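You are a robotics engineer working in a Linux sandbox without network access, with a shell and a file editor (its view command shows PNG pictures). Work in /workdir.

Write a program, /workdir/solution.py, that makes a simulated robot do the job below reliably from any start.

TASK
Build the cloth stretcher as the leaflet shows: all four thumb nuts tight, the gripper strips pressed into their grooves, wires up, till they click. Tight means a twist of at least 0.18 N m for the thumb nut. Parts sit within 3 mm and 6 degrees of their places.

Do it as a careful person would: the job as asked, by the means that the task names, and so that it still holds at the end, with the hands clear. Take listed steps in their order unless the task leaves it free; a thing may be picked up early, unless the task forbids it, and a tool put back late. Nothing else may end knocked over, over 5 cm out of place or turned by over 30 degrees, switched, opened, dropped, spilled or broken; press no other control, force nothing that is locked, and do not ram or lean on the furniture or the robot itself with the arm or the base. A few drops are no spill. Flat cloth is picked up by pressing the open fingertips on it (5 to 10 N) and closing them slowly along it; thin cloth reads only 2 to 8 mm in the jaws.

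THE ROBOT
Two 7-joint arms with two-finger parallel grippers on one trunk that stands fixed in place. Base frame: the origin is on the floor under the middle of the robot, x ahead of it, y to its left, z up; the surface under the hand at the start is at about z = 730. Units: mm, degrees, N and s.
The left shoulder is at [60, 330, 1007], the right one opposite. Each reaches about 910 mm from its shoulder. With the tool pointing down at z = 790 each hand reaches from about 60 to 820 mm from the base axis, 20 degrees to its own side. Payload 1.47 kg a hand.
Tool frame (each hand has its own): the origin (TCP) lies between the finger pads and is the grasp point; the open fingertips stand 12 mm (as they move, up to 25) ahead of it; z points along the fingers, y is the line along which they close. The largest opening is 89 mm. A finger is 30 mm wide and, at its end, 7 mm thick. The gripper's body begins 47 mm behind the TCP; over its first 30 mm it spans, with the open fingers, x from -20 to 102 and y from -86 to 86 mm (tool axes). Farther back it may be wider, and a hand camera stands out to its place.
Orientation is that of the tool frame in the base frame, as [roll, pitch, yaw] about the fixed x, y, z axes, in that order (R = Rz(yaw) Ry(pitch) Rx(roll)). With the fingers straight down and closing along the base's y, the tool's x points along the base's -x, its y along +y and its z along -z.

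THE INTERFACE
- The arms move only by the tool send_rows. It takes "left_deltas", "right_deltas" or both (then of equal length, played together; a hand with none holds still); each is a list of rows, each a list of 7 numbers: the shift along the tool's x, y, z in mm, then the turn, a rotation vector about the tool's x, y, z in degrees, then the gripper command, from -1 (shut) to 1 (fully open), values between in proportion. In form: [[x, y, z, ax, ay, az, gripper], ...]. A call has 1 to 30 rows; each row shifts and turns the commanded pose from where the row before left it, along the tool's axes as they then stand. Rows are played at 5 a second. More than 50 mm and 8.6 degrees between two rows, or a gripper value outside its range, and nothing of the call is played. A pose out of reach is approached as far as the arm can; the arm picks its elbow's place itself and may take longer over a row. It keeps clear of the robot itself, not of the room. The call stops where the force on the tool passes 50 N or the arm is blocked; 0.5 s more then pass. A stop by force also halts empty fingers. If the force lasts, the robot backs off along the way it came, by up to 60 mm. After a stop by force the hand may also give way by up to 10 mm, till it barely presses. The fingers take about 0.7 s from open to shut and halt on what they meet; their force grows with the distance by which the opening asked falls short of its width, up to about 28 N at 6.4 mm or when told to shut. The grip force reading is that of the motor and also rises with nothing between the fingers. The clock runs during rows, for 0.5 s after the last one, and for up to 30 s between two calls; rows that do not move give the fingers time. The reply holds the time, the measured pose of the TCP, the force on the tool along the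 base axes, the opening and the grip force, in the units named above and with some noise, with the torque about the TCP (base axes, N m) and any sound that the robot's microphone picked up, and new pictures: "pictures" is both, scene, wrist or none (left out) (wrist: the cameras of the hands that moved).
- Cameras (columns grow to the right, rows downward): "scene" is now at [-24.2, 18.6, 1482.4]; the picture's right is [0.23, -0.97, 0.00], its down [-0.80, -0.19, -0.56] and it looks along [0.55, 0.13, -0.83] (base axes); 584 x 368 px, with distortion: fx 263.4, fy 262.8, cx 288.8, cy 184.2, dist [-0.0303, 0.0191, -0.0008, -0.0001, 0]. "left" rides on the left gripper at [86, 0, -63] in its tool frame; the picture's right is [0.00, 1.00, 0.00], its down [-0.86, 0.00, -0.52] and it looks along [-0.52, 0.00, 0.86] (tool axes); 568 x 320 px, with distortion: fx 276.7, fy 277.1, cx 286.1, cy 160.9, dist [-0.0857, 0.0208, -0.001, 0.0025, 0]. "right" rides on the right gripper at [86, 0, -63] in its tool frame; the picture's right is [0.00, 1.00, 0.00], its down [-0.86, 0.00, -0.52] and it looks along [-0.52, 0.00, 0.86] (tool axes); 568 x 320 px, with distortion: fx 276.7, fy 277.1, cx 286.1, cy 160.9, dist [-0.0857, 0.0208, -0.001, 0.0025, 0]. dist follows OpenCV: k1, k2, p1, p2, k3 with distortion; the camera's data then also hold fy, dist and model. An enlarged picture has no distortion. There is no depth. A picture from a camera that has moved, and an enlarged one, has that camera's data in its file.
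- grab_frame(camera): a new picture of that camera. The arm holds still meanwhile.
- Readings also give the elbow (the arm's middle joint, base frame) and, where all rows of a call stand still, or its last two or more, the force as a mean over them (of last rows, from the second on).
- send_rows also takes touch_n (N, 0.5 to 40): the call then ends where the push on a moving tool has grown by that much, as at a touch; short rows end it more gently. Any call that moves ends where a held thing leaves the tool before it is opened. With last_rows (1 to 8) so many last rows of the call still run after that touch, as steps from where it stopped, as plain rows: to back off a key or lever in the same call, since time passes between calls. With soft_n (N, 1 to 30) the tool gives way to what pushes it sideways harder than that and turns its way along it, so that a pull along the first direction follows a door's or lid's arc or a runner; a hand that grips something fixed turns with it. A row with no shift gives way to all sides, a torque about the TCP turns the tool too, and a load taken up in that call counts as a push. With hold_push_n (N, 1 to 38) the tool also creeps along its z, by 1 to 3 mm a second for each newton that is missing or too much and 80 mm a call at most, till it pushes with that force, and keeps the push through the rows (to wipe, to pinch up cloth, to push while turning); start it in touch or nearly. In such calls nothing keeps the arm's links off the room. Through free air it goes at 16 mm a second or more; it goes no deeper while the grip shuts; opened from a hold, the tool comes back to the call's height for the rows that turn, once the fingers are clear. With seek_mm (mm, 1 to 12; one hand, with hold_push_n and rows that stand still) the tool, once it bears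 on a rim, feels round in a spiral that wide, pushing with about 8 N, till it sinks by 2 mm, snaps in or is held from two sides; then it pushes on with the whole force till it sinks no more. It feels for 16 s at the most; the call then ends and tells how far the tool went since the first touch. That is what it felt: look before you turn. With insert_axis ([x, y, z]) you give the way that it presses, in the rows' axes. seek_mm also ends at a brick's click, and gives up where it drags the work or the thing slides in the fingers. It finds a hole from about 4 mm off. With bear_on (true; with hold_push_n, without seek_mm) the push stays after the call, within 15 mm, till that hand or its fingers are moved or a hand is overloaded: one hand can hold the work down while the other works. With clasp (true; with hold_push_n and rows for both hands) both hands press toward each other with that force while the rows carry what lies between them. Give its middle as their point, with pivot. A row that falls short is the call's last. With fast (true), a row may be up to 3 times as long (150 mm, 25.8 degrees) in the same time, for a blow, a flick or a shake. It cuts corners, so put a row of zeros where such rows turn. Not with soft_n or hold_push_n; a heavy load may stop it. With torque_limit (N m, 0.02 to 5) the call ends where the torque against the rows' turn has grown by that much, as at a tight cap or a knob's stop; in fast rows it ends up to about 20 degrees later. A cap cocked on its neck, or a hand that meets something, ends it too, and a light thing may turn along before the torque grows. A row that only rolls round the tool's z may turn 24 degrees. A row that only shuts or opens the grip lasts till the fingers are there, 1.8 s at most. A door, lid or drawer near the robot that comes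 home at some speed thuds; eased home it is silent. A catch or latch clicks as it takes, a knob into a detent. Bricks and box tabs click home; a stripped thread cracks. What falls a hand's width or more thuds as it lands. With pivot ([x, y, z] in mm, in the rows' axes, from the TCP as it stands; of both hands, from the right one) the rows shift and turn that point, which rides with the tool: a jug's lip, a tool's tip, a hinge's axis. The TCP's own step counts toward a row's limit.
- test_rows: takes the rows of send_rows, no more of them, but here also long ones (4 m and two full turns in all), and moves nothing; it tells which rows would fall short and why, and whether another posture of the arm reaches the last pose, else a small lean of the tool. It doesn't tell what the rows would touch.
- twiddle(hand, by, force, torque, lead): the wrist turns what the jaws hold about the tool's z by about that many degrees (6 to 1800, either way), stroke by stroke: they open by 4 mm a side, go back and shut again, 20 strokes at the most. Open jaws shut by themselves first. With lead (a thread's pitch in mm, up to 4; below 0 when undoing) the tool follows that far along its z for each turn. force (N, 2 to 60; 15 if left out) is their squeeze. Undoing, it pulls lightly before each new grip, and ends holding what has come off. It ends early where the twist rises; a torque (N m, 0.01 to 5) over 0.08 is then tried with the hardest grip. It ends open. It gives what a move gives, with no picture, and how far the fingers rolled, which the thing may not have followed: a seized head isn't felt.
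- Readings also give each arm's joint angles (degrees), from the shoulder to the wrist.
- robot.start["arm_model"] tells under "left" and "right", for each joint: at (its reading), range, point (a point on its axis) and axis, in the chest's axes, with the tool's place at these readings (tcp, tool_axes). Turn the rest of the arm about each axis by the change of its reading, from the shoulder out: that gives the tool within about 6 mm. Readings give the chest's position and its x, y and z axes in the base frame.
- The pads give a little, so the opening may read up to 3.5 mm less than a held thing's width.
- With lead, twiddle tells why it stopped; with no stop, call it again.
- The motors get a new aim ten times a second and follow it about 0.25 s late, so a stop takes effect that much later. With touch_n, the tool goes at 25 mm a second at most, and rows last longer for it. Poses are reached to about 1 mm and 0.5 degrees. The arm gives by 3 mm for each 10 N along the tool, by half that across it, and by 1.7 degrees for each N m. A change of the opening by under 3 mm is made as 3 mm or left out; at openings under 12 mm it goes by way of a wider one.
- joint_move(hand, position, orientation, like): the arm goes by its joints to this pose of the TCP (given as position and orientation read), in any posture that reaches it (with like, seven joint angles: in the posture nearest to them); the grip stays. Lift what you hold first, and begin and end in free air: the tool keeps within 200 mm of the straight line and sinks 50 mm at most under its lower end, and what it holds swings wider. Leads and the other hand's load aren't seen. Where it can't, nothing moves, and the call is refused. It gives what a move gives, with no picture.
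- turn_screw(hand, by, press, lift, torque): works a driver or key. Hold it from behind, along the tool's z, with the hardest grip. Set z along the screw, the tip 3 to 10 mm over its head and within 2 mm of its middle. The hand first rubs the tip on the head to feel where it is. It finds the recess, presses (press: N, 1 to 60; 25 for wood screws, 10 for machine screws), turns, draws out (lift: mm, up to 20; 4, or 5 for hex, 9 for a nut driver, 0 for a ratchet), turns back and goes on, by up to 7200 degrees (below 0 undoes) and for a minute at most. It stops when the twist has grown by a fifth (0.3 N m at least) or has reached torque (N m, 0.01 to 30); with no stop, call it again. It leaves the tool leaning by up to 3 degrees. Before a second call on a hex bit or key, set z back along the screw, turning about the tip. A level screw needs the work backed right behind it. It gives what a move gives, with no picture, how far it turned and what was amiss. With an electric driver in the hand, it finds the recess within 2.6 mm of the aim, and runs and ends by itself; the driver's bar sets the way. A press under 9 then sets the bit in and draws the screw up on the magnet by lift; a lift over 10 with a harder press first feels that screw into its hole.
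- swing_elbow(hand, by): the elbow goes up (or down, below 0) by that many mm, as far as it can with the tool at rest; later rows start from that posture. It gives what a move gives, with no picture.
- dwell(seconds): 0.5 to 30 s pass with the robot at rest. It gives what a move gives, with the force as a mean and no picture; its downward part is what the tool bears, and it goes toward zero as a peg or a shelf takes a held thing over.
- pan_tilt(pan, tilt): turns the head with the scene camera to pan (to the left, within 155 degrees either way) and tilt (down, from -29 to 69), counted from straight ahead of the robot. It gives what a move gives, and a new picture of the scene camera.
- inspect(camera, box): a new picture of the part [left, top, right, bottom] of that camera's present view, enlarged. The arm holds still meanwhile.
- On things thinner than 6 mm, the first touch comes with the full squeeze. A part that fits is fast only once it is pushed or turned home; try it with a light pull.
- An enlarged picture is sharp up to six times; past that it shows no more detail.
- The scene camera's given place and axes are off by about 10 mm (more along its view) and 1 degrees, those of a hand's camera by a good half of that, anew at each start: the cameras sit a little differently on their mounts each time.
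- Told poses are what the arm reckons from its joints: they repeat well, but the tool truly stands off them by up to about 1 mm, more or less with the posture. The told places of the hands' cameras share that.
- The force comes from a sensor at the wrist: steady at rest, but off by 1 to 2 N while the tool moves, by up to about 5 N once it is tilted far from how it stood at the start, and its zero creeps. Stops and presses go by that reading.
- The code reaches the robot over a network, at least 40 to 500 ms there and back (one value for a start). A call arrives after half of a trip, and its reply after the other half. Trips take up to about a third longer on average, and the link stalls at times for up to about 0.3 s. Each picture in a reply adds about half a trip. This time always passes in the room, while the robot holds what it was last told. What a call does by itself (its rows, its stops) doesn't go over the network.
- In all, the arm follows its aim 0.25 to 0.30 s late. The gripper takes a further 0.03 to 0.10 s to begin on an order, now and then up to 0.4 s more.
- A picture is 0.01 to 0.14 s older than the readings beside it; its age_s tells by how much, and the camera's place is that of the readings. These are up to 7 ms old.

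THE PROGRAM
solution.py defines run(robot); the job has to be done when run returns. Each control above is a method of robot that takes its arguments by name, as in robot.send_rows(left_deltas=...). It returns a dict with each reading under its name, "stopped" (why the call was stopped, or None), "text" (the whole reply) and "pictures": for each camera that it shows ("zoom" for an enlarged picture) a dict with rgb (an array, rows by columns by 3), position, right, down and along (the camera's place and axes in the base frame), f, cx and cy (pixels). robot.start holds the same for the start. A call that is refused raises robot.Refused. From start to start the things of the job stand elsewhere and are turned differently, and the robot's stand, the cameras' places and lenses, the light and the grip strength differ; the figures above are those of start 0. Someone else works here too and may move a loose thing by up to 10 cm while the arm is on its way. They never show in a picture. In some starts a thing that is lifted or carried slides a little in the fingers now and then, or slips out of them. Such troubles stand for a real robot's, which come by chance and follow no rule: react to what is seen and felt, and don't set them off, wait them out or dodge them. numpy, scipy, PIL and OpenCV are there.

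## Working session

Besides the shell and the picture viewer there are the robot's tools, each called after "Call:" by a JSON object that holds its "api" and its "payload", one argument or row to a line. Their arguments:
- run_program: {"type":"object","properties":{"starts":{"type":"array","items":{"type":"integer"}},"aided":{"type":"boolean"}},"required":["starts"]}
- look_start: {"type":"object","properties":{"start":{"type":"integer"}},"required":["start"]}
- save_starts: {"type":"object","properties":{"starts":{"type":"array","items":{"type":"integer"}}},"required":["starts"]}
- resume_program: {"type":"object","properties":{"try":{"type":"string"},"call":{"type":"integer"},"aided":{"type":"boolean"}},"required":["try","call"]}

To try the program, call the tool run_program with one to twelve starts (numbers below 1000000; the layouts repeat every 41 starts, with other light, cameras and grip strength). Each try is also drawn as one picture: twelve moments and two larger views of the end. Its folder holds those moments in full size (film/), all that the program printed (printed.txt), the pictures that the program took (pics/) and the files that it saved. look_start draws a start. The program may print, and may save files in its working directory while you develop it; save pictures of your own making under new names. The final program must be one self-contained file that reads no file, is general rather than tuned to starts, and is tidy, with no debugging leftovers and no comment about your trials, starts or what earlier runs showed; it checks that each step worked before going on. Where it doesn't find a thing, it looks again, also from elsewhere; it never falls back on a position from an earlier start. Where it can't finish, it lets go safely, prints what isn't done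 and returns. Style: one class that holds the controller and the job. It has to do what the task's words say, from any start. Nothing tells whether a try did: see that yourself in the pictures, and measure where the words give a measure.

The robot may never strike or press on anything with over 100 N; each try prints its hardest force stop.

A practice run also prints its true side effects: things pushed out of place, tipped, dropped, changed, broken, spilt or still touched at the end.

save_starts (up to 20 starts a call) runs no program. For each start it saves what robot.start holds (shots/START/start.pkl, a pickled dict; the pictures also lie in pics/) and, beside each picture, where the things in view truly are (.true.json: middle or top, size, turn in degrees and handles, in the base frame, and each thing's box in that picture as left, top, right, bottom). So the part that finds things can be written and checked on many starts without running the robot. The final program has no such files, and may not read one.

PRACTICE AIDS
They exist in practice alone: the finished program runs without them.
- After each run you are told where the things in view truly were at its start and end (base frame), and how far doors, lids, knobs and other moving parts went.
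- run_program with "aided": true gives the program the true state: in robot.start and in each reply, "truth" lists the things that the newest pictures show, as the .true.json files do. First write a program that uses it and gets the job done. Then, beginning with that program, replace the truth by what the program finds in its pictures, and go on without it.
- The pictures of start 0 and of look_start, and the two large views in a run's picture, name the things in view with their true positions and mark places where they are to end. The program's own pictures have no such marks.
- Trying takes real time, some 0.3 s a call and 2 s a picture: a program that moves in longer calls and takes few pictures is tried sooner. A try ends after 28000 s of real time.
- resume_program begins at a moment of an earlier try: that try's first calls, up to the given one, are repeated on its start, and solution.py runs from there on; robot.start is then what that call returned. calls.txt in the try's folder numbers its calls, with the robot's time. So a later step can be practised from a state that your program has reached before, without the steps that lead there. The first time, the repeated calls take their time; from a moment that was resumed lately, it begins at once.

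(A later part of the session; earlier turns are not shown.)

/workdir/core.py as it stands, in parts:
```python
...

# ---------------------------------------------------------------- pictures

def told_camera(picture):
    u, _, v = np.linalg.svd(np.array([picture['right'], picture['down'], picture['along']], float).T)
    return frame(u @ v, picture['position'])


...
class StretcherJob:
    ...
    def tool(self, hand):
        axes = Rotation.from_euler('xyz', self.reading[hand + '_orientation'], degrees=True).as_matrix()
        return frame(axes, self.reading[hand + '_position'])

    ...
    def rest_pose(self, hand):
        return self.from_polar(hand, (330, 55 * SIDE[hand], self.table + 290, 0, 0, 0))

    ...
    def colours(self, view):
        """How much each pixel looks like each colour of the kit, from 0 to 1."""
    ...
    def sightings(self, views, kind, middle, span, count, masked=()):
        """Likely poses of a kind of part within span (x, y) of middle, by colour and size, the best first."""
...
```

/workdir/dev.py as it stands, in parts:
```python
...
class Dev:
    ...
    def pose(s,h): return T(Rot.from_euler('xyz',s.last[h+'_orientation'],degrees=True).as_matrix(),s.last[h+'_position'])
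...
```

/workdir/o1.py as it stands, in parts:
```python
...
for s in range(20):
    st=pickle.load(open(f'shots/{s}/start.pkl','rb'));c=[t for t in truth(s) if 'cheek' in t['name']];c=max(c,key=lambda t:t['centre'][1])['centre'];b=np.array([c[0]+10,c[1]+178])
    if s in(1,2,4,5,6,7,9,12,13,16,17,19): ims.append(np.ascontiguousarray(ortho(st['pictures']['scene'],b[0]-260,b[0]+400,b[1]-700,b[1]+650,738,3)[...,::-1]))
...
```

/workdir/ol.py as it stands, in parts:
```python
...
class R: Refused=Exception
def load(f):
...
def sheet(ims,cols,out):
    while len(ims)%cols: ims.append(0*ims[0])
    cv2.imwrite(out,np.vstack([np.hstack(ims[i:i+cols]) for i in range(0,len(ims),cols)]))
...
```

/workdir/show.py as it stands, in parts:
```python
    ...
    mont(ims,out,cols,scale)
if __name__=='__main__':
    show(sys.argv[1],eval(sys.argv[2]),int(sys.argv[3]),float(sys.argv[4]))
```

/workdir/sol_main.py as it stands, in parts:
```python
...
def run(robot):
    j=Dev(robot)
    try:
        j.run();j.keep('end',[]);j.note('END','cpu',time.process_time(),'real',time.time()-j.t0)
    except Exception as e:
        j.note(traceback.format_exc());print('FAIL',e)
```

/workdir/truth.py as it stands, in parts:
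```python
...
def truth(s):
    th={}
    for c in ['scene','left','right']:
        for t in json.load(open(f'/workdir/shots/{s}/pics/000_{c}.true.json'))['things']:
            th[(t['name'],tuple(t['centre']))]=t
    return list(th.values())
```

Call:
{"api": "run_program", "payload": {
  "starts": [3,6,10,13,14,15,16,17,18,19]
}}

```text
start 3: the program ran to its end; ended at 1685 s after 847 calls; force stops 0; side effects: none; picture: runs/028_start3/film.png
truly, at the start (base frame, mm): side cheek middle [652.0, -138.0, 788.0], turned 0.0 degrees; side cheek middle [652.0, -192.0, 788.0], turned 0.0 degrees; brace middle [652.0, 211.0, 756.0], turned 0.0 degrees; cross rail middle [798.0, 417.0, 747.0], turned 64.0 degrees; cross rail middle [697.0, 368.0, 747.0], turned -90.0 degrees; side rail middle [622.0, 368.0, 747.0], turned -90.0 degrees; side rail middle [529.0, 390.0, 747.0], turned 88.0 degrees; thumb nut middle [460.0, -28.0, 737.0], turned 36.0 degrees; thumb nut middle [574.0, -332.0, 745.0], turned -10.0 degrees; thumb nut middle [557.0, -421.0, 742.0], turned 5.0 degrees; thumb nut middle [824.0, -116.0, 745.0], turned 97.0 degrees; gripper strip middle [740.0, -248.0, 746.0], turned 0.0 degrees; gripper strip middle [740.0, -298.0, 746.0], turned 0.0 degrees; gripper strip middle [484.0, -131.0, 746.0], turned 98.0 degrees; gripper strip middle [739.0, -406.0, 746.0], turned -138.0 degrees; stretcher base middle [662.0, 40.0, 747.0], turned -90.0 degrees
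truly, at the end (base frame, mm): side cheek middle [657.0, -63.0, 796.0], turned -1.0 degrees; side cheek middle [659.0, 137.0, 796.0], turned -1.0 degrees; brace middle [658.0, 37.0, 775.0], turned 89.0 degrees; cross rail middle [758.0, 36.0, 825.0], turned -91.0 degrees; cross rail middle [558.0, 38.0, 825.0], turned 90.0 degrees; side rail middle [657.0, -63.0, 825.0], turned 179.0 degrees; side rail middle [659.0, 137.0, 825.0], turned -1.0 degrees; thumb nut middle [557.0, -61.0, 841.0], turned -64.0 degrees; thumb nut middle [757.0, -64.0, 841.0], turned -14.0 degrees; thumb nut middle [759.0, 136.0, 841.0], turned -34.0 degrees; thumb nut middle [559.0, 138.0, 841.0], turned -68.0 degrees; gripper strip middle [558.0, 38.0, 837.0], turned 90.0 degrees; gripper strip middle [659.0, 137.0, 837.0], turned -1.0 degrees; gripper strip middle [657.0, -63.0, 837.0], turned -1.0 degrees; gripper strip middle [758.0, 36.0, 837.0], turned -91.0 degrees
The stretcher is built.

start 6: the program ran to its end; ended at 1585 s after 839 calls; force stops 0; side effects: none; picture: runs/028_start6/film.png
truly, at the start (base frame, mm): side cheek middle [602.0, -138.0, 788.0], turned 0.0 degrees; side cheek middle [602.0, -192.0, 788.0], turned 0.0 degrees; brace middle [602.0, 211.0, 756.0], turned 0.0 degrees; cross rail middle [811.0, 416.0, 745.0], turned 31.0 degrees; cross rail middle [647.0, 368.0, 747.0], turned -90.0 degrees; side rail middle [572.0, 368.0, 747.0], turned -90.0 degrees; side rail middle [500.0, 382.0, 747.0], turned 85.0 degrees; thumb nut middle [699.0, -487.0, 737.0], turned 87.0 degrees; thumb nut middle [681.0, -400.0, 745.0], turned 107.0 degrees; thumb nut middle [479.0, -309.0, 745.0], turned 79.0 degrees; thumb nut middle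 [788.0, -395.0, 740.0], turned -14.0 degrees; gripper strip middle [690.0, -248.0, 746.0], turned 0.0 degrees; gripper strip middle [690.0, -298.0, 746.0], turned 0.0 degrees; gripper strip middle [586.0, -331.0, 746.0], turned 0.0 degrees; gripper strip middle [572.0, -483.0, 738.0], turned 160.0 degrees; stretcher base middle [612.0, 40.0, 747.0], turned -90.0 degrees
truly, at the end (base frame, mm): side cheek middle [602.0, -60.0, 796.0], turned 0.0 degrees; side cheek middle [603.0, 140.0, 796.0], turned 0.0 degrees; brace middle [603.0, 40.0, 775.0], turned -90.0 degrees; cross rail middle [703.0, 40.0, 825.0], turned -90.0 degrees; cross rail middle [502.0, 40.0, 825.0], turned -90.0 degrees; side rail middle [602.0, -60.0, 825.0], turned 180.0 degrees; side rail middle [603.0, 140.0, 825.0], turned 0.0 degrees; thumb nut middle [702.0, -60.0, 841.0], turned -5.0 degrees; thumb nut middle [503.0, 140.0, 841.0], turned 133.0 degrees; thumb nut middle [502.0, -59.0, 841.0], turned 110.0 degrees; thumb nut middle [703.0, 140.0, 841.0], turned 164.0 degrees; gripper strip middle [502.0, 40.0, 837.0], turned 90.0 degrees; gripper strip middle [603.0, 140.0, 837.0], turned 0.0 degrees; gripper strip middle [602.0, -60.0, 837.0], turned 0.0 degrees; gripper strip middle [703.0, 40.0, 837.0], turned 90.0 degrees
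The stretcher is built.

start 10: the program ran to its end; ended at 670 s after 431 calls; force stops 0; side effects: none; picture: runs/028_start10/film.png
truly, at the start (base frame, mm): side cheek middle [602.0, -138.0, 788.0], turned 0.0 degrees; side cheek middle [602.0, -192.0, 788.0], turned 0.0 degrees; brace middle [602.0, 211.0, 756.0], turned 0.0 degrees; cross rail middle [799.0, 429.0, 745.0], turned -68.0 degrees; cross rail middle [647.0, 368.0, 747.0], turned -90.0 degrees; side rail middle [589.0, 432.0, 747.0], turned 91.0 degrees; side rail middle [460.0, 447.0, 747.0], turned 101.0 degrees; thumb nut middle [542.0, -482.0, 737.0], turned -117.0 degrees; thumb nut middle [804.0, -310.0, 737.0], turned -71.0 degrees; thumb nut middle [633.0, -463.0, 737.0], turned 66.0 degrees; thumb nut middle [755.0, -162.0, 745.0], turned 141.0 degrees; gripper strip middle [716.0, -247.0, 746.0], turned 179.0 degrees; gripper strip middle [690.0, -298.0, 746.0], turned 0.0 degrees; gripper strip middle [514.0, -248.0, 746.0], turned 0.0 degrees; gripper strip middle [514.0, -298.0, 746.0], turned 0.0 degrees; stretcher base middle [612.0, 40.0, 747.0], turned -90.0 degrees
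truly, at the end (base frame, mm): side cheek middle [607.0, 138.0, 796.0], turned -2.0 degrees; side cheek middle [600.0, -62.0, 796.0], turned -2.0 degrees; brace middle [603.0, 38.0, 775.0], turned -92.0 degrees; cross rail middle [799.0, 429.0, 745.0], turned -68.0 degrees; cross rail middle [504.0, 42.0, 825.0], turned 88.0 degrees; side rail middle [589.0, 432.0, 747.0], turned 91.0 degrees; side rail middle [460.0, 447.0, 747.0], turned 101.0 degrees; thumb nut middle [542.0, -482.0, 737.0], turned -117.0 degrees; thumb nut middle [804.0, -310.0, 737.0], turned -71.0 degrees; thumb nut middle [633.0, -463.0, 737.0], turned 66.0 degrees; thumb nut middle [755.0, -162.0, 745.0], turned 141.0 degrees; gripper strip middle [716.0, -247.0, 746.0], turned 179.0 degrees; gripper strip middle [690.0, -298.0, 746.0], turned 0.0 degrees; gripper strip middle [514.0, -248.0, 746.0], turned 0.0 degrees; gripper strip middle [514.0, -298.0, 746.0], turned 0.0 degrees
Stopped: there is no way to take the cross rail to its place.
Not done: 1 x cross rail, 2 x side rail, 4 x nut, 4 x strip.

start 13: the program ran to its end; ended at 158 s after 100 calls; force stops 2, the hardest at 50 N; side effects: gf strip3 is still touched; picture: runs/028_start13/film.png
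truly, at the start (base frame, mm): side cheek middle [652.0, -38.0, 788.0], turned 0.0 degrees; side cheek middle [652.0, -92.0, 788.0], turned 0.0 degrees; brace middle [652.0, 311.0, 756.0], turned 0.0 degrees; cross rail middle [772.0, 468.0, 747.0], turned -90.0 degrees; cross rail middle [697.0, 468.0, 747.0], turned -90.0 degrees; side rail middle [622.0, 468.0, 747.0], turned -90.0 degrees; side rail middle [547.0, 468.0, 747.0], turned -90.0 degrees; thumb nut middle [609.0, -237.0, 745.0], turned -142.0 degrees; thumb nut middle [822.0, -22.0, 745.0], turned 12.0 degrees; thumb nut middle [690.0, -308.0, 745.0], turned 157.0 degrees; thumb nut middle [594.0, -377.0, 737.0], turned -135.0 degrees; gripper strip middle [740.0, -148.0, 746.0], turned 0.0 degrees; gripper strip middle [740.0, -198.0, 746.0], turned 0.0 degrees; gripper strip middle [484.0, 93.0, 746.0], turned 114.0 degrees; gripper strip middle [564.0, -198.0, 746.0], turned 0.0 degrees; stretcher base middle [662.0, 140.0, 747.0], turned -90.0 degrees
truly, at the end (base frame, mm): side cheek middle [653.0, -38.0, 788.0], turned 0.0 degrees; side cheek middle [652.0, -92.0, 788.0], turned 0.0 degrees; brace middle [652.0, 323.0, 756.0], turned 0.0 degrees; cross rail middle [772.0, 468.0, 747.0], turned -90.0 degrees; cross rail middle [697.0, 468.0, 747.0], turned -90.0 degrees; side rail middle [622.0, 468.0, 747.0], turned -90.0 degrees; side rail middle [547.0, 468.0, 747.0], turned -90.0 degrees; thumb nut middle [609.0, -237.0, 745.0], turned -142.0 degrees; thumb nut middle [822.0, -22.0, 745.0], turned 13.0 degrees; thumb nut middle [690.0, -308.0, 745.0], turned 157.0 degrees; thumb nut middle [594.0, -377.0, 737.0], turned -135.0 degrees; gripper strip middle [740.0, -148.0, 746.0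], turned 0.0 degrees; gripper strip middle [740.0, -198.0, 746.0], turned 0.0 degrees; gripper strip middle [261.0, 617.0, 996.0], turned -125.0 degrees; gripper strip middle [564.0, -198.0, 746.0], turned 0.0 degrees
Stopped: there is no room to lay the strip down.
While leaving: there is no room to lay the strip down.
Not done: 2 x cheek, 1 x brace, 2 x cross rail, 2 x side rail, 4 x nut, 4 x strip.

start 14: the program ran to its end; ended at 1744 s after 750 calls; force stops 0; side effects: none; picture: runs/028_start14/film.png
truly, at the start (base frame, mm): side cheek middle [502.0, -138.0, 788.0], turned 0.0 degrees; side cheek middle [502.0, -192.0, 788.0], turned 0.0 degrees; brace middle [502.0, 211.0, 756.0], turned 0.0 degrees; cross rail middle [737.0, 448.0, 739.0], turned -68.0 degrees; cross rail middle [547.0, 368.0, 747.0], turned -90.0 degrees; side rail middle [472.0, 368.0, 747.0], turned -90.0 degrees; side rail middle [372.0, 374.0, 747.0], turned -86.0 degrees; thumb nut middle [451.0, -431.0, 737.0], turned 40.0 degrees; thumb nut middle [640.0, -372.0, 745.0], turned -91.0 degrees; thumb nut middle [552.0, -331.0, 745.0], turned 90.0 degrees; thumb nut middle [440.0, -480.0, 737.0], turned -1.0 degrees; gripper strip middle [590.0, -248.0, 746.0], turned 0.0 degrees; gripper strip middle [590.0, -298.0, 746.0], turned 0.0 degrees; gripper strip middle [352.0, -263.0, 746.0], turned 88.0 degrees; gripper strip middle [319.0, -59.0, 743.0], turned 82.0 degrees; stretcher base middle [512.0, 40.0, 747.0], turned -90.0 degrees
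truly, at the end (base frame, mm): side cheek middle [513.0, 135.0, 796.0], turned -1.0 degrees; side cheek middle [510.0, -64.0, 796.0], turned -1.0 degrees; brace middle [511.0, 35.0, 775.0], turned -91.0 degrees; cross rail middle [411.0, 37.0, 825.0], turned 89.0 degrees; cross rail middle [611.0, 34.0, 825.0], turned 89.0 degrees; side rail middle [509.0, -65.0, 825.0], turned 179.0 degrees; side rail middle [513.0, 136.0, 825.0], turned 179.0 degrees; thumb nut middle [610.0, -66.0, 841.0], turned -54.0 degrees; thumb nut middle [613.0, 133.0, 841.0], turned -139.0 degrees; thumb nut middle [410.0, -63.0, 841.0], turned -171.0 degrees; thumb nut middle [413.0, 137.0, 841.0], turned -21.0 degrees; gripper strip middle [513.0, 136.0, 837.0], turned -1.0 degrees; gripper strip middle [611.0, 34.0, 837.0], turned 89.0 degrees; gripper strip middle [411.0, 37.0, 837.0], turned 89.0 degrees; gripper strip middle [509.0, -65.0, 837.0], turned -1.0 degrees; yellow t-shirt middle [515.0, -810.0, 732.0], its own corners (two of the hem, then the upper outer ends) [[333.0, -945.0, 732.0], [333.0, -676.0, 735.0], [603.0, -601.0, 733.0], [603.0, -1019.0, 733.0]], the middle of its top edge [676.0, -810.0, 732.0], 100% lying open
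The stretcher is built.

start 15: the program ran to its end; ended at 1629 s after 800 calls; force stops 0; side effects: none; picture: runs/028_start15/film.png
truly, at the start (base frame, mm): side cheek middle [502.0, -88.0, 788.0], turned 0.0 degrees; side cheek middle [502.0, -142.0, 788.0], turned 0.0 degrees; brace middle [502.0, 261.0, 756.0], turned 0.0 degrees; cross rail middle [688.0, 437.0, 746.0], turned 61.0 degrees; cross rail middle [547.0, 418.0, 747.0], turned -90.0 degrees; side rail middle [472.0, 418.0, 747.0], turned -90.0 degrees; side rail middle [386.0, 445.0, 747.0], turned 86.0 degrees; thumb nut middle [720.0, -274.0, 737.0], turned -38.0 degrees; thumb nut middle [381.0, -290.0, 745.0], turned 63.0 degrees; thumb nut middle [399.0, -369.0, 741.0], turned 28.0 degrees; thumb nut middle [595.0, -348.0, 745.0], turned -10.0 degrees; gripper strip middle [590.0, -198.0, 746.0], turned 0.0 degrees; gripper strip middle [590.0, -248.0, 746.0], turned 0.0 degrees; gripper strip middle [414.0, -198.0, 746.0], turned 0.0 degrees; gripper strip middle [329.0, -20.0, 746.0], turned 110.0 degrees; stretcher base middle [512.0, 90.0, 747.0], turned -90.0 degrees
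truly, at the end (base frame, mm): side cheek middle [513.0, 192.0, 796.0], turned -1.0 degrees; side cheek middle [511.0, -8.0, 796.0], turned -1.0 degrees; brace middle [512.0, 92.0, 775.0], turned -91.0 degrees; cross rail middle [411.0, 93.0, 825.0], turned -91.0 degrees; cross rail middle [612.0, 91.0, 825.0], turned 89.0 degrees; side rail middle [513.0, 192.0, 825.0], turned 179.0 degrees; side rail middle [511.0, -8.0, 825.0], turned -1.0 degrees; thumb nut middle [413.0, 193.0, 841.0], turned -38.0 degrees; thumb nut middle [411.0, -7.0, 841.0], turned 80.0 degrees; thumb nut middle [613.0, 191.0, 841.0], turned -92.0 degrees; thumb nut middle [611.0, -9.0, 841.0], turned -4.0 degrees; gripper strip middle [411.0, 93.0, 837.0], turned 89.0 degrees; gripper strip middle [612.0, 91.0, 837.0], turned 89.0 degrees; gripper strip middle [513.0, 192.0, 837.0], turned 0.0 degrees; gripper strip middle [511.0, -8.0, 837.0], turned -1.0 degrees; yellow t-shirt middle [515.0, -760.0, 732.0], its own corners (two of the hem, then the upper outer ends) [[333.0, -895.0, 732.0], [333.0, -626.0, 735.0], [603.0, -551.0, 733.0], [603.0, -969.0, 733.0]], the middle of its top edge [676.0, -760.0, 732.0], 100% lying open
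The stretcher is built.

start 16: the program ran to its end; ended at 2222 s after 1097 calls; force stops 0; side effects: none; picture: runs/028_start16/film.png
truly, at the start (base frame, mm): side cheek middle [652.0, -38.0, 788.0], turned 0.0 degrees; side cheek middle [652.0, -92.0, 788.0], turned 0.0 degrees; brace middle [652.0, 311.0, 756.0], turned 0.0 degrees; cross rail middle [772.0, 468.0, 747.0], turned -90.0 degrees; cross rail middle [697.0, 468.0, 747.0], turned -90.0 degrees; side rail middle [622.0, 468.0, 747.0], turned -90.0 degrees; side rail middle [547.0, 468.0, 747.0], turned -90.0 degrees; thumb nut middle [498.0, -39.0, 745.0], turned -13.0 degrees; thumb nut middle [865.0, -219.0, 737.0], turned -166.0 degrees; thumb nut middle [555.0, -137.0, 745.0], turned -84.0 degrees; thumb nut middle [759.0, -288.0, 745.0], turned 32.0 degrees; gripper strip middle [740.0, -148.0, 746.0], turned 0.0 degrees; gripper strip middle [740.0, -198.0, 746.0], turned 0.0 degrees; gripper strip middle [551.0, -379.0, 738.0], turned -163.0 degrees; gripper strip middle [708.0, -302.0, 746.0], turned 90.0 degrees; yellow t-shirt middle [665.0, -710.0, 732.0], its own corners (two of the hem, then the upper outer ends) [[483.0, -845.0, 732.0], [483.0, -576.0, 735.0], [753.0, -501.0, 733.0], [753.0, -919.0, 733.0]], the middle of its top edge [826.0, -710.0, 732.0], 100% lying open
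truly, at the end (base frame, mm): side cheek middle [657.0, 241.0, 796.0], turned 1.0 degrees; side cheek middle [661.0, 41.0, 796.0], turned 1.0 degrees; brace middle [660.0, 141.0, 775.0], turned 91.0 degrees; cross rail middle [559.0, 139.0, 825.0], turned 91.0 degrees; cross rail middle [760.0, 143.0, 825.0], turned 91.0 degrees; side rail middle [662.0, 41.0, 825.0], turned -179.0 degrees; side rail middle [658.0, 242.0, 825.0], turned -179.0 degrees; thumb nut middle [757.0, 243.0, 841.0], turned -100.0 degrees; thumb nut middle [761.0, 43.0, 841.0], turned -63.0 degrees; thumb nut middle [561.0, 39.0, 841.0], turned -113.0 degrees; thumb nut middle [557.0, 239.0, 841.0], turned -73.0 degrees; gripper strip middle [559.0, 139.0, 837.0], turned 91.0 degrees; gripper strip middle [658.0, 242.0, 837.0], turned 1.0 degrees; gripper strip middle [662.0, 41.0, 837.0], turned -179.0 degrees; gripper strip middle [760.0, 143.0, 837.0], turned -89.0 degrees
The stretcher is built.

start 17: the program ran to its end; ended at 44 s after 38 calls; force stops 0; side effects: none; picture: runs/028_start17/film.png
truly, at the start (base frame, mm): side cheek middle [652.0, -138.0, 788.0], turned 0.0 degrees; side cheek middle [652.0, -192.0, 788.0], turned 0.0 degrees; brace middle [652.0, 211.0, 756.0], turned 0.0 degrees; cross rail middle [809.0, 445.0, 747.0], turned -123.0 degrees; cross rail middle [697.0, 368.0, 747.0], turned -90.0 degrees; side rail middle [622.0, 368.0, 747.0], turned -90.0 degrees; side rail middle [547.0, 368.0, 747.0], turned -90.0 degrees; thumb nut middle [770.0, -442.0, 737.0], turned 47.0 degrees; thumb nut middle [776.0, -341.0, 745.0], turned -85.0 degrees; thumb nut middle [706.0, -468.0, 737.0], turned 143.0 degrees; thumb nut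 middle [478.0, -351.0, 745.0], turned 111.0 degrees; gripper strip middle [740.0, -248.0, 746.0], turned 0.0 degrees; gripper strip middle [659.0, -320.0, 746.0], turned -178.0 degrees; gripper strip middle [805.0, -383.0, 746.0], turned -3.0 degrees; gripper strip middle [613.0, -456.0, 742.0], turned 63.0 degrees; stretcher base middle [662.0, 40.0, 747.0], turned -90.0 degrees
truly, at the end (base frame, mm): side cheek middle [652.0, -138.0, 788.0], turned 0.0 degrees; side cheek middle [652.0, -192.0, 788.0], turned 0.0 degrees; brace middle [652.0, 211.0, 756.0], turned 0.0 degrees; cross rail middle [809.0, 445.0, 747.0], turned -123.0 degrees; cross rail middle [697.0, 368.0, 747.0], turned -90.0 degrees; side rail middle [622.0, 368.0, 747.0], turned -90.0 degrees; side rail middle [547.0, 368.0, 747.0], turned -90.0 degrees; thumb nut middle [770.0, -442.0, 737.0], turned 47.0 degrees; thumb nut middle [776.0, -341.0, 745.0], turned -85.0 degrees; thumb nut middle [706.0, -468.0, 737.0], turned 143.0 degrees; thumb nut middle [478.0, -351.0, 745.0], turned 111.0 degrees; gripper strip middle [740.0, -248.0, 746.0], turned 0.0 degrees; gripper strip middle [659.0, -320.0, 746.0], turned -178.0 degrees; gripper strip middle [805.0, -383.0, 746.0], turned -3.0 degrees; gripper strip middle [613.0, -456.0, 742.0], turned 63.0 degrees
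Stopped: the base is not in sight.
Not done: 2 x cheek, 1 x brace, 2 x cross rail, 2 x side rail, 4 x nut, 4 x strip.

start 18: the program ran to its end; ended at 2361 s after 1312 calls; force stops 0; side effects: none; picture: runs/028_start18/film.png
truly, at the start (base frame, mm): side cheek middle [502.0, -138.0, 788.0], turned 0.0 degrees; side cheek middle [502.0, -192.0, 788.0], turned 0.0 degrees; brace middle [502.0, 211.0, 756.0], turned 0.0 degrees; cross rail middle [728.0, 456.0, 744.0], turned 150.0 degrees; cross rail middle [547.0, 368.0, 747.0], turned -90.0 degrees; side rail middle [359.0, 378.0, 747.0], turned 90.0 degrees; side rail middle [419.0, 444.0, 747.0], turned -92.0 degrees; thumb nut middle [625.0, -416.0, 742.0], turned 54.0 degrees; thumb nut middle [400.0, -372.0, 745.0], turned 80.0 degrees; thumb nut middle [458.0, -246.0, 745.0], turned 92.0 degrees; thumb nut middle [416.0, -482.0, 737.0], turned 75.0 degrees; gripper strip middle [590.0, -248.0, 746.0], turned 0.0 degrees; gripper strip middle [590.0, -298.0, 746.0], turned 0.0 degrees; gripper strip middle [823.0, -236.0, 738.0], turned -58.0 degrees; gripper strip middle [310.0, -298.0, 738.0], turned 93.0 degrees; stretcher base middle [512.0, 40.0, 747.0], turned -90.0 degrees
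truly, at the end (base frame, mm): side cheek middle [512.0, 139.0, 796.0], turned 0.0 degrees; side cheek middle [510.0, -61.0, 796.0], turned -1.0 degrees; brace middle [511.0, 39.0, 775.0], turned -90.0 degrees; cross rail middle [411.0, 40.0, 825.0], turned 89.0 degrees; cross rail middle [611.0, 38.0, 825.0], turned 89.0 degrees; side rail middle [512.0, 139.0, 825.0], turned 180.0 degrees; side rail middle [510.0, -61.0, 825.0], turned 180.0 degrees; thumb nut middle [410.0, -60.0, 841.0], turned -14.0 degrees; thumb nut middle [353.0, 115.0, 750.0], turned 138.0 degrees; thumb nut middle [412.0, 139.0, 841.0], turned 130.0 degrees; thumb nut middle [610.0, -62.0, 841.0], turned 42.0 degrees; gripper strip middle [590.0, -248.0, 746.0], turned 0.0 degrees; gripper strip middle [590.0, -298.0, 746.0], turned 0.0 degrees; gripper strip middle [823.0, -236.0, 738.0], turned -58.0 degrees; gripper strip middle [310.0, -298.0, 738.0], turned 93.0 degrees; yellow t-shirt middle [515.0, -810.0, 732.0], its own corners (two of the hem, then the upper outer ends) [[333.0, -945.0, 732.0], [333.0, -676.0, 735.0], [603.0, -601.0, 733.0], [603.0, -1019.0, 733.0]], the middle of its top edge [676.0, -810.0, 732.0], 100% lying open
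Stopped: no nut lies where one was seen.
Not done: 1 x nut, 4 x strip.

start 19: the program ran to its end; ended at 1979 s after 1093 calls; force stops 0; side effects: none; picture: runs/028_start19/film.png
truly, at the start (base frame, mm): side cheek middle [652.0, -188.0, 788.0], turned 0.0 degrees; side cheek middle [652.0, -242.0, 788.0], turned 0.0 degrees; brace middle [652.0, 161.0, 756.0], turned 0.0 degrees; cross rail middle [772.0, 318.0, 747.0], turned -90.0 degrees; cross rail middle [697.0, 318.0, 747.0], turned -90.0 degrees; side rail middle [622.0, 318.0, 747.0], turned -90.0 degrees; side rail middle [547.0, 318.0, 747.0], turned -90.0 degrees; thumb nut middle [610.0, -508.0, 737.0], turned -60.0 degrees; thumb nut middle [598.0, -382.0, 745.0], turned -104.0 degrees; thumb nut middle [807.0, -405.0, 745.0], turned -45.0 degrees; thumb nut middle [599.0, -450.0, 745.0], turned -38.0 degrees; gripper strip middle [740.0, -298.0, 746.0], turned 0.0 degrees; gripper strip middle [740.0, -348.0, 746.0], turned 0.0 degrees; gripper strip middle [533.0, -294.0, 746.0], turned -165.0 degrees; gripper strip middle [499.0, -445.0, 746.0], turned -88.0 degrees; stretcher base middle [662.0, -10.0, 747.0], turned -90.0 degrees
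truly, at the end (base frame, mm): side cheek middle [611.0, -115.0, 796.0], turned -1.0 degrees; side cheek middle [612.0, 84.0, 796.0], turned 0.0 degrees; brace middle [612.0, -15.0, 775.0], turned 90.0 degrees; cross rail middle [712.0, -16.0, 825.0], turned -90.0 degrees; cross rail middle [511.0, -14.0, 825.0], turned 90.0 degrees; side rail middle [611.0, -115.0, 825.0], turned 0.0 degrees; side rail middle [613.0, 85.0, 825.0], turned 180.0 degrees; thumb nut middle [712.0, 84.0, 841.0], turned -29.0 degrees; thumb nut middle [512.0, 85.0, 841.0], turned -90.0 degrees; thumb nut middle [711.0, -116.0, 841.0], turned 130.0 degrees; thumb nut middle [511.0, -114.0, 841.0], turned -40.0 degrees; gripper strip middle [613.0, 85.0, 837.0], turned 0.0 degrees; gripper strip middle [751.0, -219.0, 753.0], turned -14.0 degrees; gripper strip middle [611.0, -115.0, 837.0], turned 180.0 degrees; gripper strip middle [511.0, -14.0, 837.0], turned -90.0 degrees
Stopped: there is no way to take the strip to its place.
Not done: 1 x strip.
```

```bash
cd /workdir && cat > sq.py <<'EOF'
"""summary with routine items squeezed out"""
import subprocess,sys,re
t=subprocess.run(['python','sm.py',sys.argv[1]],capture_output=True,text=True).stdout
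t=re.sub(r' TIGHTEN \.\d\dz\S+ tw\d+ \.\d\dz\S+ tw\d+T \.\d\dz\S+',' T',t)
t=re.sub(r' PRESS \.\d\dz\S+ P:snap \.\d\dz\S+',' P',t)
t=re.sub(r' \.[89]\dz-?\d\.\d| \.00z-?\d\.\d','',t);t=re.sub(r' U(?= )','',t)
t=t.replace('cross rail','cr').replace('side rail','sr').replace('  ',' ').replace('runs/','').replace('the ','')
t=re.sub(r'((?: \| [^|]*?!![^|]*)) ?(?:\1)+',r'\1 (rep)',t)
print(t)
EOF
python sq.py 028 | cut -c1-1800
```

```text
028_start10 ASIDE brace PD | cheek: 12 p0 | cheek: 0 | brace: 18 p15 (ol went since first touch: [-9.2, -2.5, -0.9]) f-0 | cr: ASIDE cr PD 0 | cr: ASIDE cr !!there is no way to take cr to its place!! (rep) END cpu 152.23 real 543.74
028_start13 ASIDE brace PD ASIDE strip PD <80 stops so far: 1, hardest at 50 N | stopped in row 12 (le> !!left hand met something on its way!! <81 stops so far: 1, hardest at 50 N> PD <82 stops so far: 1, hardest at 50 N> <83 stops so far: 1, hardest at 50 N> <84 stops so far: 1, hardest at 50 N> <85 stops so far: 1, hardest at 50 N> <86 stops so far: 1, hardest at 50 N> <87 stops so far: 2, hardest at 50 N | stopped in row 27 (le> !!left hand met something on its way!! <88 stops so far: 2, hardest at 50 N> !!there is no room to lay strip down!! <89 stops so far: 2, hardest at 50 N> !!there is no room to lay strip down!! <90 stops so far: 2, hardest at 50 N> !!there is no room to lay strip down!! <91 stops so far: 2, hardest at 50 N> !!there is no room to lay strip down!! <92 stops so far: 2, hardest at 50 N> !!there is no room to lay strip down!! <93 stops so far: 2, hardest at 50 N> !!there is no room to lay strip down!! <94 stops so far: 2, hardest at 50 N> !!there is no room to lay strip down!! <95 stops so far: 2, hardest at 50 N> !!there is no room to lay strip down!! <96 stops so far: 2, hardest at 50 N>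 !!there is no room to lay strip down!! <97 stops so far: 2, hardest at 50 N> !!there is no room to lay strip down!! <98 stops so far: 2, hardest at 50 N> <99 stops so far: 2, hardest at 50 N> <100 stops so far: 2, hardest at 50 N> END cpu 31.79 real 154.47
028_start14 ASIDE brace PD | cheek: 6 p0 | cheek: -0 | brace: 14 p1 | cr: 0 | cr: 1 | sr: 0 | sr: 7 p-0 | nut: 11 p11 f5 T | nut: 13 p13 f6 T | nut: 10 p5 .79z6.1 T | nut: ASIDE nut PD 6 T | strip: ASIDE strip ROLL PD 3 P | strip: 5 p5 f1 P | strip: 6 p1 P | strip: 4 p3 (ol went since first touch: [-0.3, -4.6, -0.6]) f1 P END cpu 123.70 real 1491.52
028_start15 ASIDE brace <59 stopped in row 6 (left hand): held thing left tool; > !!brace slipped out of fingers!! ASIDE brace PD | cheek: 1 | cheek: 6 p0 | brace: 15 p0 | cr: 0 | cr: 0 | sr: 19 p10 p9 f0 | sr: -0 | nut: 13 p12 f6 T | nut: 10 p11 f6 T | nut: 11 p9 T | nut: ASIDE nut PD 6 T | strip: 3 P | strip: 0 P | strip: 5 p5 f2 P | strip: 5 p5 f3 p5 f4 6 p4 p5 f2 P END cpu 150.79 real 1528.13
028_start16 | cheek: 0 | cheek: 10 p-1 | brace: !!no brace lies where one was seen!! (rep) | brace: ASIDE brace ROLL !!brace is no longer where it was!! (rep) PD | brace: !!no brace lies where one was seen!! (rep) | brace: ASIDE brace PD 1 SLIDE [-60. 35.] | cr: -0 | cr: 0 | sr: 0 | sr: -1 | nut: <542 heard: thud | stopped in row 9 (left hand): held thing l> !!nut slipped out of fingers!! | nut: 11 p11 f6 T | nut: ASIDE nut PD 5 T | nut: ASIDE nut PD !!nut is no longer where it was!! | nut: 11 p11 f6 T | nut: ASIDE nut PD 9 p6 T | strip: 5 p2 P | strip: 5 p4 (ool went since first touch: [0.3, -8.3, -1.8]) f2 P | strip: ASIDE strip PD 2 P | strip: ASIDE strip PD 2 P SLIDE [ 56.31 -25.39] END cpu 301.33 real 1828.35
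028_start17 !!base is not in sight!! !!base is not in sight!! !!base is not in sight!! END cpu 2.28 real 19.64
028_start18 ASIDE brace PD | cheek: 1 | cheek: 0 | brace: 14 p1 | cr: !!fingers did not close well on cr!! | cr: 0 | cr: 0 | sr: 0 | sr: 14 p0 | nut: 12 p11 f6 T | nut: <392 heard: thud | stopped in row 11 (right hand): held thing> !!nut slipped out of fingers!! | nut: ASIDE nut PD ASIDE nut PD ASIDE nut PD ASIDE nut PD !!there is no way to take nut to its place!! (rep) | nut: 6 T | nut: ASIDE nut PD 6 T | nut: ASIDE nut PD ASIDE nut PD ASIDE nut PD ASIDE nut PD !!there is no way to take nut to its place!! | nut: ASIDE nut PD ASIDE nut PD !!no nut lies where one was seen!! | nut: ASIDE nut PD ASIDE nut PD ASIDE nut PD ASIDE nut PD !!there is no way to take nut to its place!! | nut: ASIDE nut !!nut is no longer where it was!! | nut: ASIDE nut PD ASIDE nut !!there is no way to take nut to its place!! | nut: !!no nut lies where one was seen!! (rep) END cpu 277.13 real 1625.84
028_start19 ASIDE brace <58 stopped in row 6 (left hand): held thing left tool; > !!brace slipped out of fingers!! ASIDE brace PD | cheek: 4 p4 12 p9 p8 11 p8 0 | cheek: 12 p10 p9 f5 p8 9 11 p9 10 p4 p9 10 p0 | brace: 0 SLIDE [-55. 0.] | cr: -0 | cr: -0 | sr: 6 p5 0 | sr: 7 p-0 | nut: 11 p7 T | nut: 12 p11 f6 T | nut: ASIDE nut PD 6 T | nut: ASIDE nut PD 6 T | strip: 2 P | strip: 6 p6 f2 P | strip: 5 p2 PRESS P:snap | strip: <876 heard: thud | stopped in row 9 (right hand): held thing > !!strip slipped out of fingers!! | strip: ASIDE strip !!there is no way to take strip to its place!! (rep) END cpu 219.46 real 1675.91
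028_start3 ASIDE brace PD ASIDE strip PD ASIDE nut PD | cheek: 12 p9 p-0 | cheek: 12 p10 f-1 ASIDE nut PD | brace: 0 SLIDE [-60. -15.] | cr: 25 p0 | cr: <301 stopped in row 4 (left hand): held thing left tool; > !!cr slipped out of fingers!! | cr: -0 | sr: 6 p0 | sr: !!sr is no longer where it was!! | sr: 11 p8 p1 | nut: 11 p11 (ol went since first touch: [-0.1, -0.7, -5.9]) f5 T | nut: 11 p11 f6 T | nut: 11 p11 f5 T | nut: ASIDE nut PD 6 T | strip: 4 P | strip: 2 P | strip: 2 P | strip: 1 PRESS P:snap SLIDE [56.74 12.86] END cpu 159.51 real 1461.54
028_start6 ASIDE brace PD | cheek: 6 p6 7 p6 7 p5 p6 f0 | cheek: 10 p4 12 p10 (ool went since first touch: [1.7, -1.9, -1.1]) f9 10 p10 11 p10 f2 p-1 | brace: 1 SLIDE [-15. -5.] | cr: 0 | cr: -0 | sr: -0 | sr: 1 | nut: <429 stopped in row 8 (right hand): held thing left tool;> !!nut slipped out of fingers!! | nut: 11 p12 f6 T | nut: 12 p12 f6 T | nut: 11 p11 f6 .76z6.9 T | nut: ASIDE nut PD 6 T | strip: 2 P | strip: 6 p5 f2 P | strip: 0 PRESS P:snap | strip: 1 P END cpu 127.31 real 1425.61
```

```bash
cd /workdir && cat runs/028_start17/log.txt | cut -c1-200 | head; ls runs/028_start17/pics | head -30 | tr '\n' ' '; cat runs/028_start17/calls.txt | head -16 | tr '\n' ';'
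```

```text
0 t0 UNWIND left (51.30 -9.80 -22.10 115.30 -3.80 73.80 -149.40)
3 t6 UNWIND right (86.70 -19.80 -51.40 112.20 -15.60 80.60 -140.50)
12 t17 TROUBLE the base is not in sight
12 t17 UNWIND left (-54.70 -29.20 -0.20 135.50 -0.10 73.70 0.00)
15 t20 UNWIND right (-54.60 -29.10 -0.40 135.40 -0.20 73.70 0.10)
24 t29 TROUBLE the base is not in sight
24 t29 UNWIND left (-54.70 -29.20 -0.20 135.50 -0.10 73.70 0.00)
27 t33 UNWIND right (-54.60 -29.10 -0.40 135.40 -0.20 73.70 0.10)
36 t42 TROUBLE the base is not in sight
38 t44 END cpu 2.28 real 19.64
000_left.json 000_left.png 000_right.json 000_right.png 000_scene.json 000_scene.png 009_scene.json 009_scene.png 010_scene.json 010_scene.png 011_scene.json 011_scene.png 012_scene.json 012_scene.png 013_scene.json 013_scene.png 014_scene.json 014_scene.png 022_scene.json 022_scene.png 023_scene.json 023_scene.png 024_scene.json 024_scene.png 025_scene.json 025_scene.png 026_scene.json 026_scene.png 027_scene.json 027_scene.png 1 1.0 s send_rows;2 4.8 s joint_move;3 5.7 s send_rows;4 6.8 s send_rows;5 10.4 s joint_move;6 11.3 s send_rows;7 12.5 s pan_tilt;8 12.8 s grab_frame;9 14.6 s pan_tilt;10 14.8 s grab_frame;11 17.1 s pan_tilt;12 17.3 s grab_frame;13 18.6 s send_rows;14 19.5 s joint_move;15 20.4 s send_rows;16 21.5 s send_rows;
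```

```bash
cd /workdir && cat > t14.py <<'EOF'
from ol import *
import json
from PIL import Image
def pic(f):
    d=json.load(open(f+'.json'));d['rgb']=np.array(Image.open(f+'.png').convert('RGB'));return d
r=R();r.start=pickle.load(open('shots/17/start.pkl','rb'));j=StretcherJob(r)
p=pic('runs/028_start17/pics/010_scene')
v=Record(picture=p,camera='scene',stand=told_camera(p),tools={h:j.rest_pose(h) for h in HANDS},limbs=[],cache={},widths={h:89 for h in HANDS},station=Record(pose=np.eye(4),kind='error'))
c=j.colours(v);print(j.white,[(s.pose[:2,3],s.match) for s in j.sightings([v],'base',(550,0),(450,750),2)])
im=p['rgb'];print(im[130:140,270:280].mean((0,1)),im[150:160,400:410].mean((0,1)))
sheet([im[...,::-1].copy()]+[np.dstack([np.uint8(255*c[k].clip(0,1))]*3) for k in('pale','brown','blue')],2,'/tmp/a.png')
EOF
python t14.py
```

```text
{'scene': array([ 0.01,  0.  , -0.02], dtype=float32)} [(array([720.,  50.]), np.float32(0.56939334)), (array([440., 246.]), np.float32(0.2623644))]
[236.63 204.7  147.51] [236.91 232.06 220.03]
```

View /tmp/a.png

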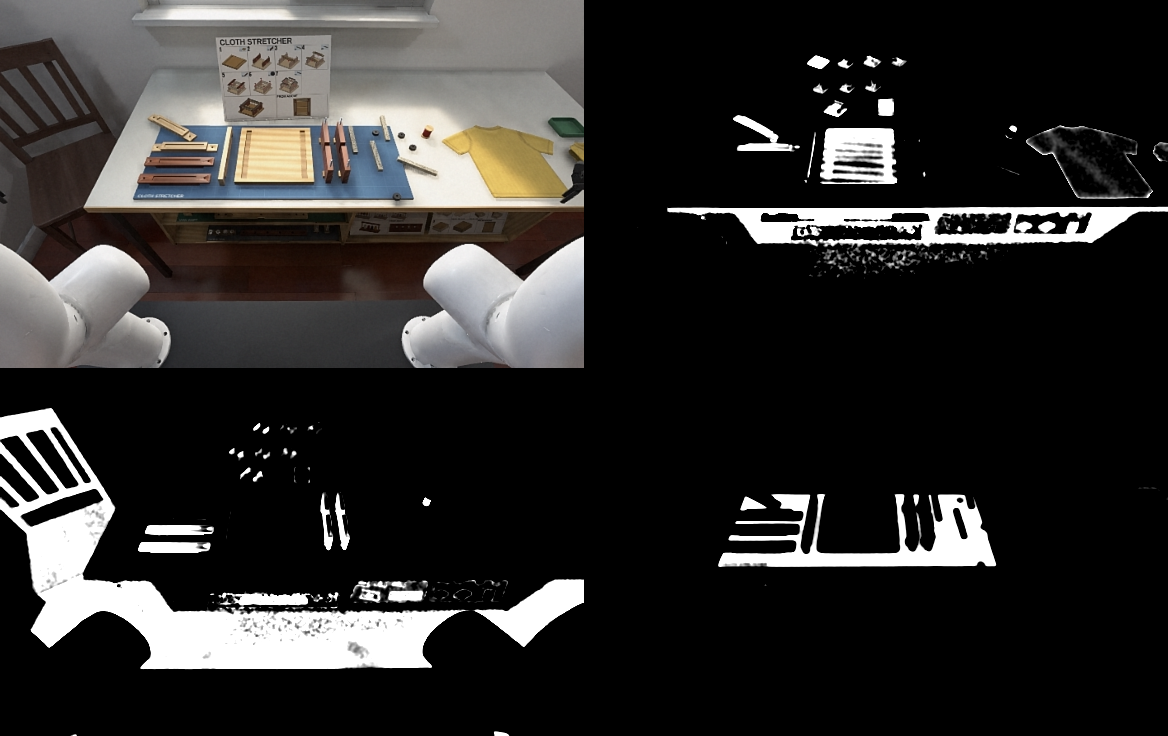

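Call:
{"api": "save_starts", "payload": {
  "starts": [41,42,43,44,45,46,47,48,49,50,51,52,53,54,55,56,57,58,59,60]
}}

```text
shots/41: start.pkl, pics/000_scene.true.json, pics/000_right.true.json, pics/000_left.true.json
shots/42: start.pkl, pics/000_scene.true.json, pics/000_right.true.json, pics/000_left.true.json
shots/43: start.pkl, pics/000_scene.true.json, pics/000_right.true.json, pics/000_left.true.json
shots/44: start.pkl, pics/000_scene.true.json, pics/000_right.true.json, pics/000_left.true.json
shots/45: start.pkl, pics/000_scene.true.json, pics/000_right.true.json, pics/000_left.true.json
shots/46: start.pkl, pics/000_scene.true.json, pics/000_right.true.json, pics/000_left.true.json
shots/47: start.pkl, pics/000_scene.true.json, pics/000_right.true.json, pics/000_left.true.json
shots/48: start.pkl, pics/000_scene.true.json, pics/000_right.true.json, pics/000_left.true.json
shots/49: start.pkl, pics/000_scene.true.json, pics/000_right.true.json, pics/000_left.true.json
shots/50: start.pkl, pics/000_scene.true.json, pics/000_right.true.json, pics/000_left.true.json
shots/51: start.pkl, pics/000_scene.true.json, pics/000_right.true.json, pics/000_left.true.json
shots/52: start.pkl, pics/000_scene.true.json, pics/000_right.true.json, pics/000_left.true.json
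shots/53: start.pkl, pics/000_scene.true.json, pics/000_right.true.json, pics/000_left.true.json
shots/54: start.pkl, pics/000_scene.true.json, pics/000_right.true.json, pics/000_left.true.json
shots/55: start.pkl, pics/000_scene.true.json, pics/000_right.true.json, pics/000_left.true.json
shots/56: start.pkl, pics/000_scene.true.json, pics/000_right.true.json, pics/000_left.true.json
shots/57: start.pkl, pics/000_scene.true.json, pics/000_right.true.json, pics/000_left.true.json
shots/58: start.pkl, pics/000_scene.true.json, pics/000_right.true.json, pics/000_left.true.json
shots/59: start.pkl, pics/000_scene.true.json, pics/000_right.true.json, pics/000_left.true.json
shots/60: start.pkl, pics/000_scene.true.json, pics/000_right.true.json, pics/000_left.true.json
```

Call:
{"api": "save_starts", "payload": {
  "starts": [4100,4101,4102,4103,4104,4105,4106,4107,4108,4109,4110,4111,4112,4113,4114,4115,4116,4117,4118,4119]
}}

```text
shots/4100: start.pkl, pics/000_scene.true.json, pics/000_right.true.json, pics/000_left.true.json
shots/4101: start.pkl, pics/000_scene.true.json, pics/000_right.true.json, pics/000_left.true.json
shots/4102: start.pkl, pics/000_scene.true.json, pics/000_right.true.json, pics/000_left.true.json
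shots/4103: start.pkl, pics/000_scene.true.json, pics/000_right.true.json, pics/000_left.true.json
shots/4104: start.pkl, pics/000_scene.true.json, pics/000_right.true.json, pics/000_left.true.json
shots/4105: start.pkl, pics/000_scene.true.json, pics/000_right.true.json, pics/000_left.true.json
shots/4106: start.pkl, pics/000_scene.true.json, pics/000_right.true.json, pics/000_left.true.json
shots/4107: start.pkl, pics/000_scene.true.json, pics/000_right.true.json, pics/000_left.true.json
shots/4108: start.pkl, pics/000_scene.true.json, pics/000_right.true.json, pics/000_left.true.json
shots/4109: start.pkl, pics/000_scene.true.json, pics/000_right.true.json, pics/000_left.true.json
shots/4110: start.pkl, pics/000_scene.true.json, pics/000_right.true.json, pics/000_left.true.json
shots/4111: start.pkl, pics/000_scene.true.json, pics/000_right.true.json, pics/000_left.true.json
shots/4112: start.pkl, pics/000_scene.true.json, pics/000_right.true.json, pics/000_left.true.json
shots/4113: start.pkl, pics/000_scene.true.json, pics/000_right.true.json, pics/000_left.true.json
shots/4114: start.pkl, pics/000_scene.true.json, pics/000_right.true.json, pics/000_left.true.json
shots/4115: start.pkl, pics/000_scene.true.json, pics/000_right.true.json, pics/000_left.true.json
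shots/4116: start.pkl, pics/000_scene.true.json, pics/000_right.true.json, pics/000_left.true.json
shots/4117: start.pkl, pics/000_scene.true.json, pics/000_right.true.json, pics/000_left.true.json
shots/4118: start.pkl, pics/000_scene.true.json, pics/000_right.true.json, pics/000_left.true.json
shots/4119: start.pkl, pics/000_scene.true.json, pics/000_right.true.json, pics/000_left.true.json
```

Call:
{"api": "save_starts", "payload": {
  "starts": [82,83,84,85,86,87,88,89,90,91,92,93,94,95,96,97,98,99,100,101]
}}

```text
shots/82: start.pkl, pics/000_scene.true.json, pics/000_right.true.json, pics/000_left.true.json
shots/83: start.pkl, pics/000_scene.true.json, pics/000_right.true.json, pics/000_left.true.json
shots/84: start.pkl, pics/000_scene.true.json, pics/000_right.true.json, pics/000_left.true.json
shots/85: start.pkl, pics/000_scene.true.json, pics/000_right.true.json, pics/000_left.true.json
shots/86: start.pkl, pics/000_scene.true.json, pics/000_right.true.json, pics/000_left.true.json
shots/87: start.pkl, pics/000_scene.true.json, pics/000_right.true.json, pics/000_left.true.json
shots/88: start.pkl, pics/000_scene.true.json, pics/000_right.true.json, pics/000_left.true.json
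shots/89: start.pkl, pics/000_scene.true.json, pics/000_right.true.json, pics/000_left.true.json
shots/90: start.pkl, pics/000_scene.true.json, pics/000_right.true.json, pics/000_left.true.json
shots/91: start.pkl, pics/000_scene.true.json, pics/000_right.true.json, pics/000_left.true.json
shots/92: start.pkl, pics/000_scene.true.json, pics/000_right.true.json, pics/000_left.true.json
shots/93: start.pkl, pics/000_scene.true.json, pics/000_right.true.json, pics/000_left.true.json
shots/94: start.pkl, pics/000_scene.true.json, pics/000_right.true.json, pics/000_left.true.json
shots/95: start.pkl, pics/000_scene.true.json, pics/000_right.true.json, pics/000_left.true.json
shots/96: start.pkl, pics/000_scene.true.json, pics/000_right.true.json, pics/000_left.true.json
shots/97: start.pkl, pics/000_scene.true.json, pics/000_right.true.json, pics/000_left.true.json
shots/98: start.pkl, pics/000_scene.true.json, pics/000_right.true.json, pics/000_left.true.json
shots/99: start.pkl, pics/000_scene.true.json, pics/000_right.true.json, pics/000_left.true.json
shots/100: start.pkl, pics/000_scene.true.json, pics/000_right.true.json, pics/000_left.true.json
shots/101: start.pkl, pics/000_scene.true.json, pics/000_right.true.json, pics/000_left.true.json
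```

```bash
cd /workdir && head -c 900 shots/41/pics/000_scene.true.json; echo; cat > t15.py <<'EOF'
from ol import *
import json,os
KIND={'side cheek':'cheek','brace':'brace','cross rail':'cross rail','side rail':'side rail','stretcher base':'base','gripper strip':'strip','thumb nut':'nut'}
def views(s):
    r=R();r.start=pickle.load(open(f'shots/{s}/start.pkl','rb'));j=StretcherJob(r)
    for c in('scene','left','right'):
        p=r.start['pictures'][c]
        v=Record(picture=p,camera=c,stand=told_camera(p),tools={h:j.tool(h) for h in HANDS},limbs=[],cache={},widths={h:89 for h in HANDS},station=Record(pose=np.eye(4),kind='error'))
        j.told_mount[c]=np.eye(4)
        yield j,v,json.load(open(f'shots/{s}/pics/000_{c}.true.json'))
S=sorted(int(d) for d in os.listdir('shots'))
if __name__=='__main__':
    ims=[]
    for s in S:
        j,v,t=next(views(s));im=v.picture['rgb'][...,::-1].copy()
        im=cv2.resize(im[20:260],None,fx=.4,fy=.4,interpolation=cv2.INTER_AREA);cv2.putText(im,str(s),(2,12),0,.4,(0,255,255));ims.append(im)
    sheet(ims,8,'/tmp/a.png')
EOF
python t15.py
```

```text
{"time_s": 0.0, "things": [{"name": "side cheek", "centre": [552.0, -38.0, 788.0], "size": [230.0, 18.0, 100.0], "yaw": 0.0, "tilt": 0, "foot_top_z": [738.0, 838.0], "box": [335, 165, 349, 246]}, {"name": "side cheek", "centre": [552.0, -92.0, 788.0], "size": [230.0, 18.0, 100.0], "yaw": 0.0, "tilt": 0, "foot_top_z": [738.0, 838.0], "box": [355, 167, 367, 248]}, {"name": "brace", "centre": [552.0, 311.0, 756.0], "size": [250.0, 16.0, 36.0], "yaw": 0.0, "tilt": 0, "foot_top_z": [738.0, 774.0], "box": [210, 160, 242, 230]}, {"name": "cross rail", "centre": [672.0, 468.0, 747.0], "size": [236.0, 36.0, 18.0], "yaw": -90.0, "tilt": 0, "foot_top_z": [738.0, 756.0], "box": [159, 153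, 228, 170]}, {"name": "cross rail", "centre": [597.0, 468.0, 747.0], "size": [236.0, 36.0, 18.0], "yaw": -90.0, "tilt": 0, "foot_top_z": [738.0, 756.0], "box": [150, 168, 223, 187]}, {"name": "side rail", "centre": 
```

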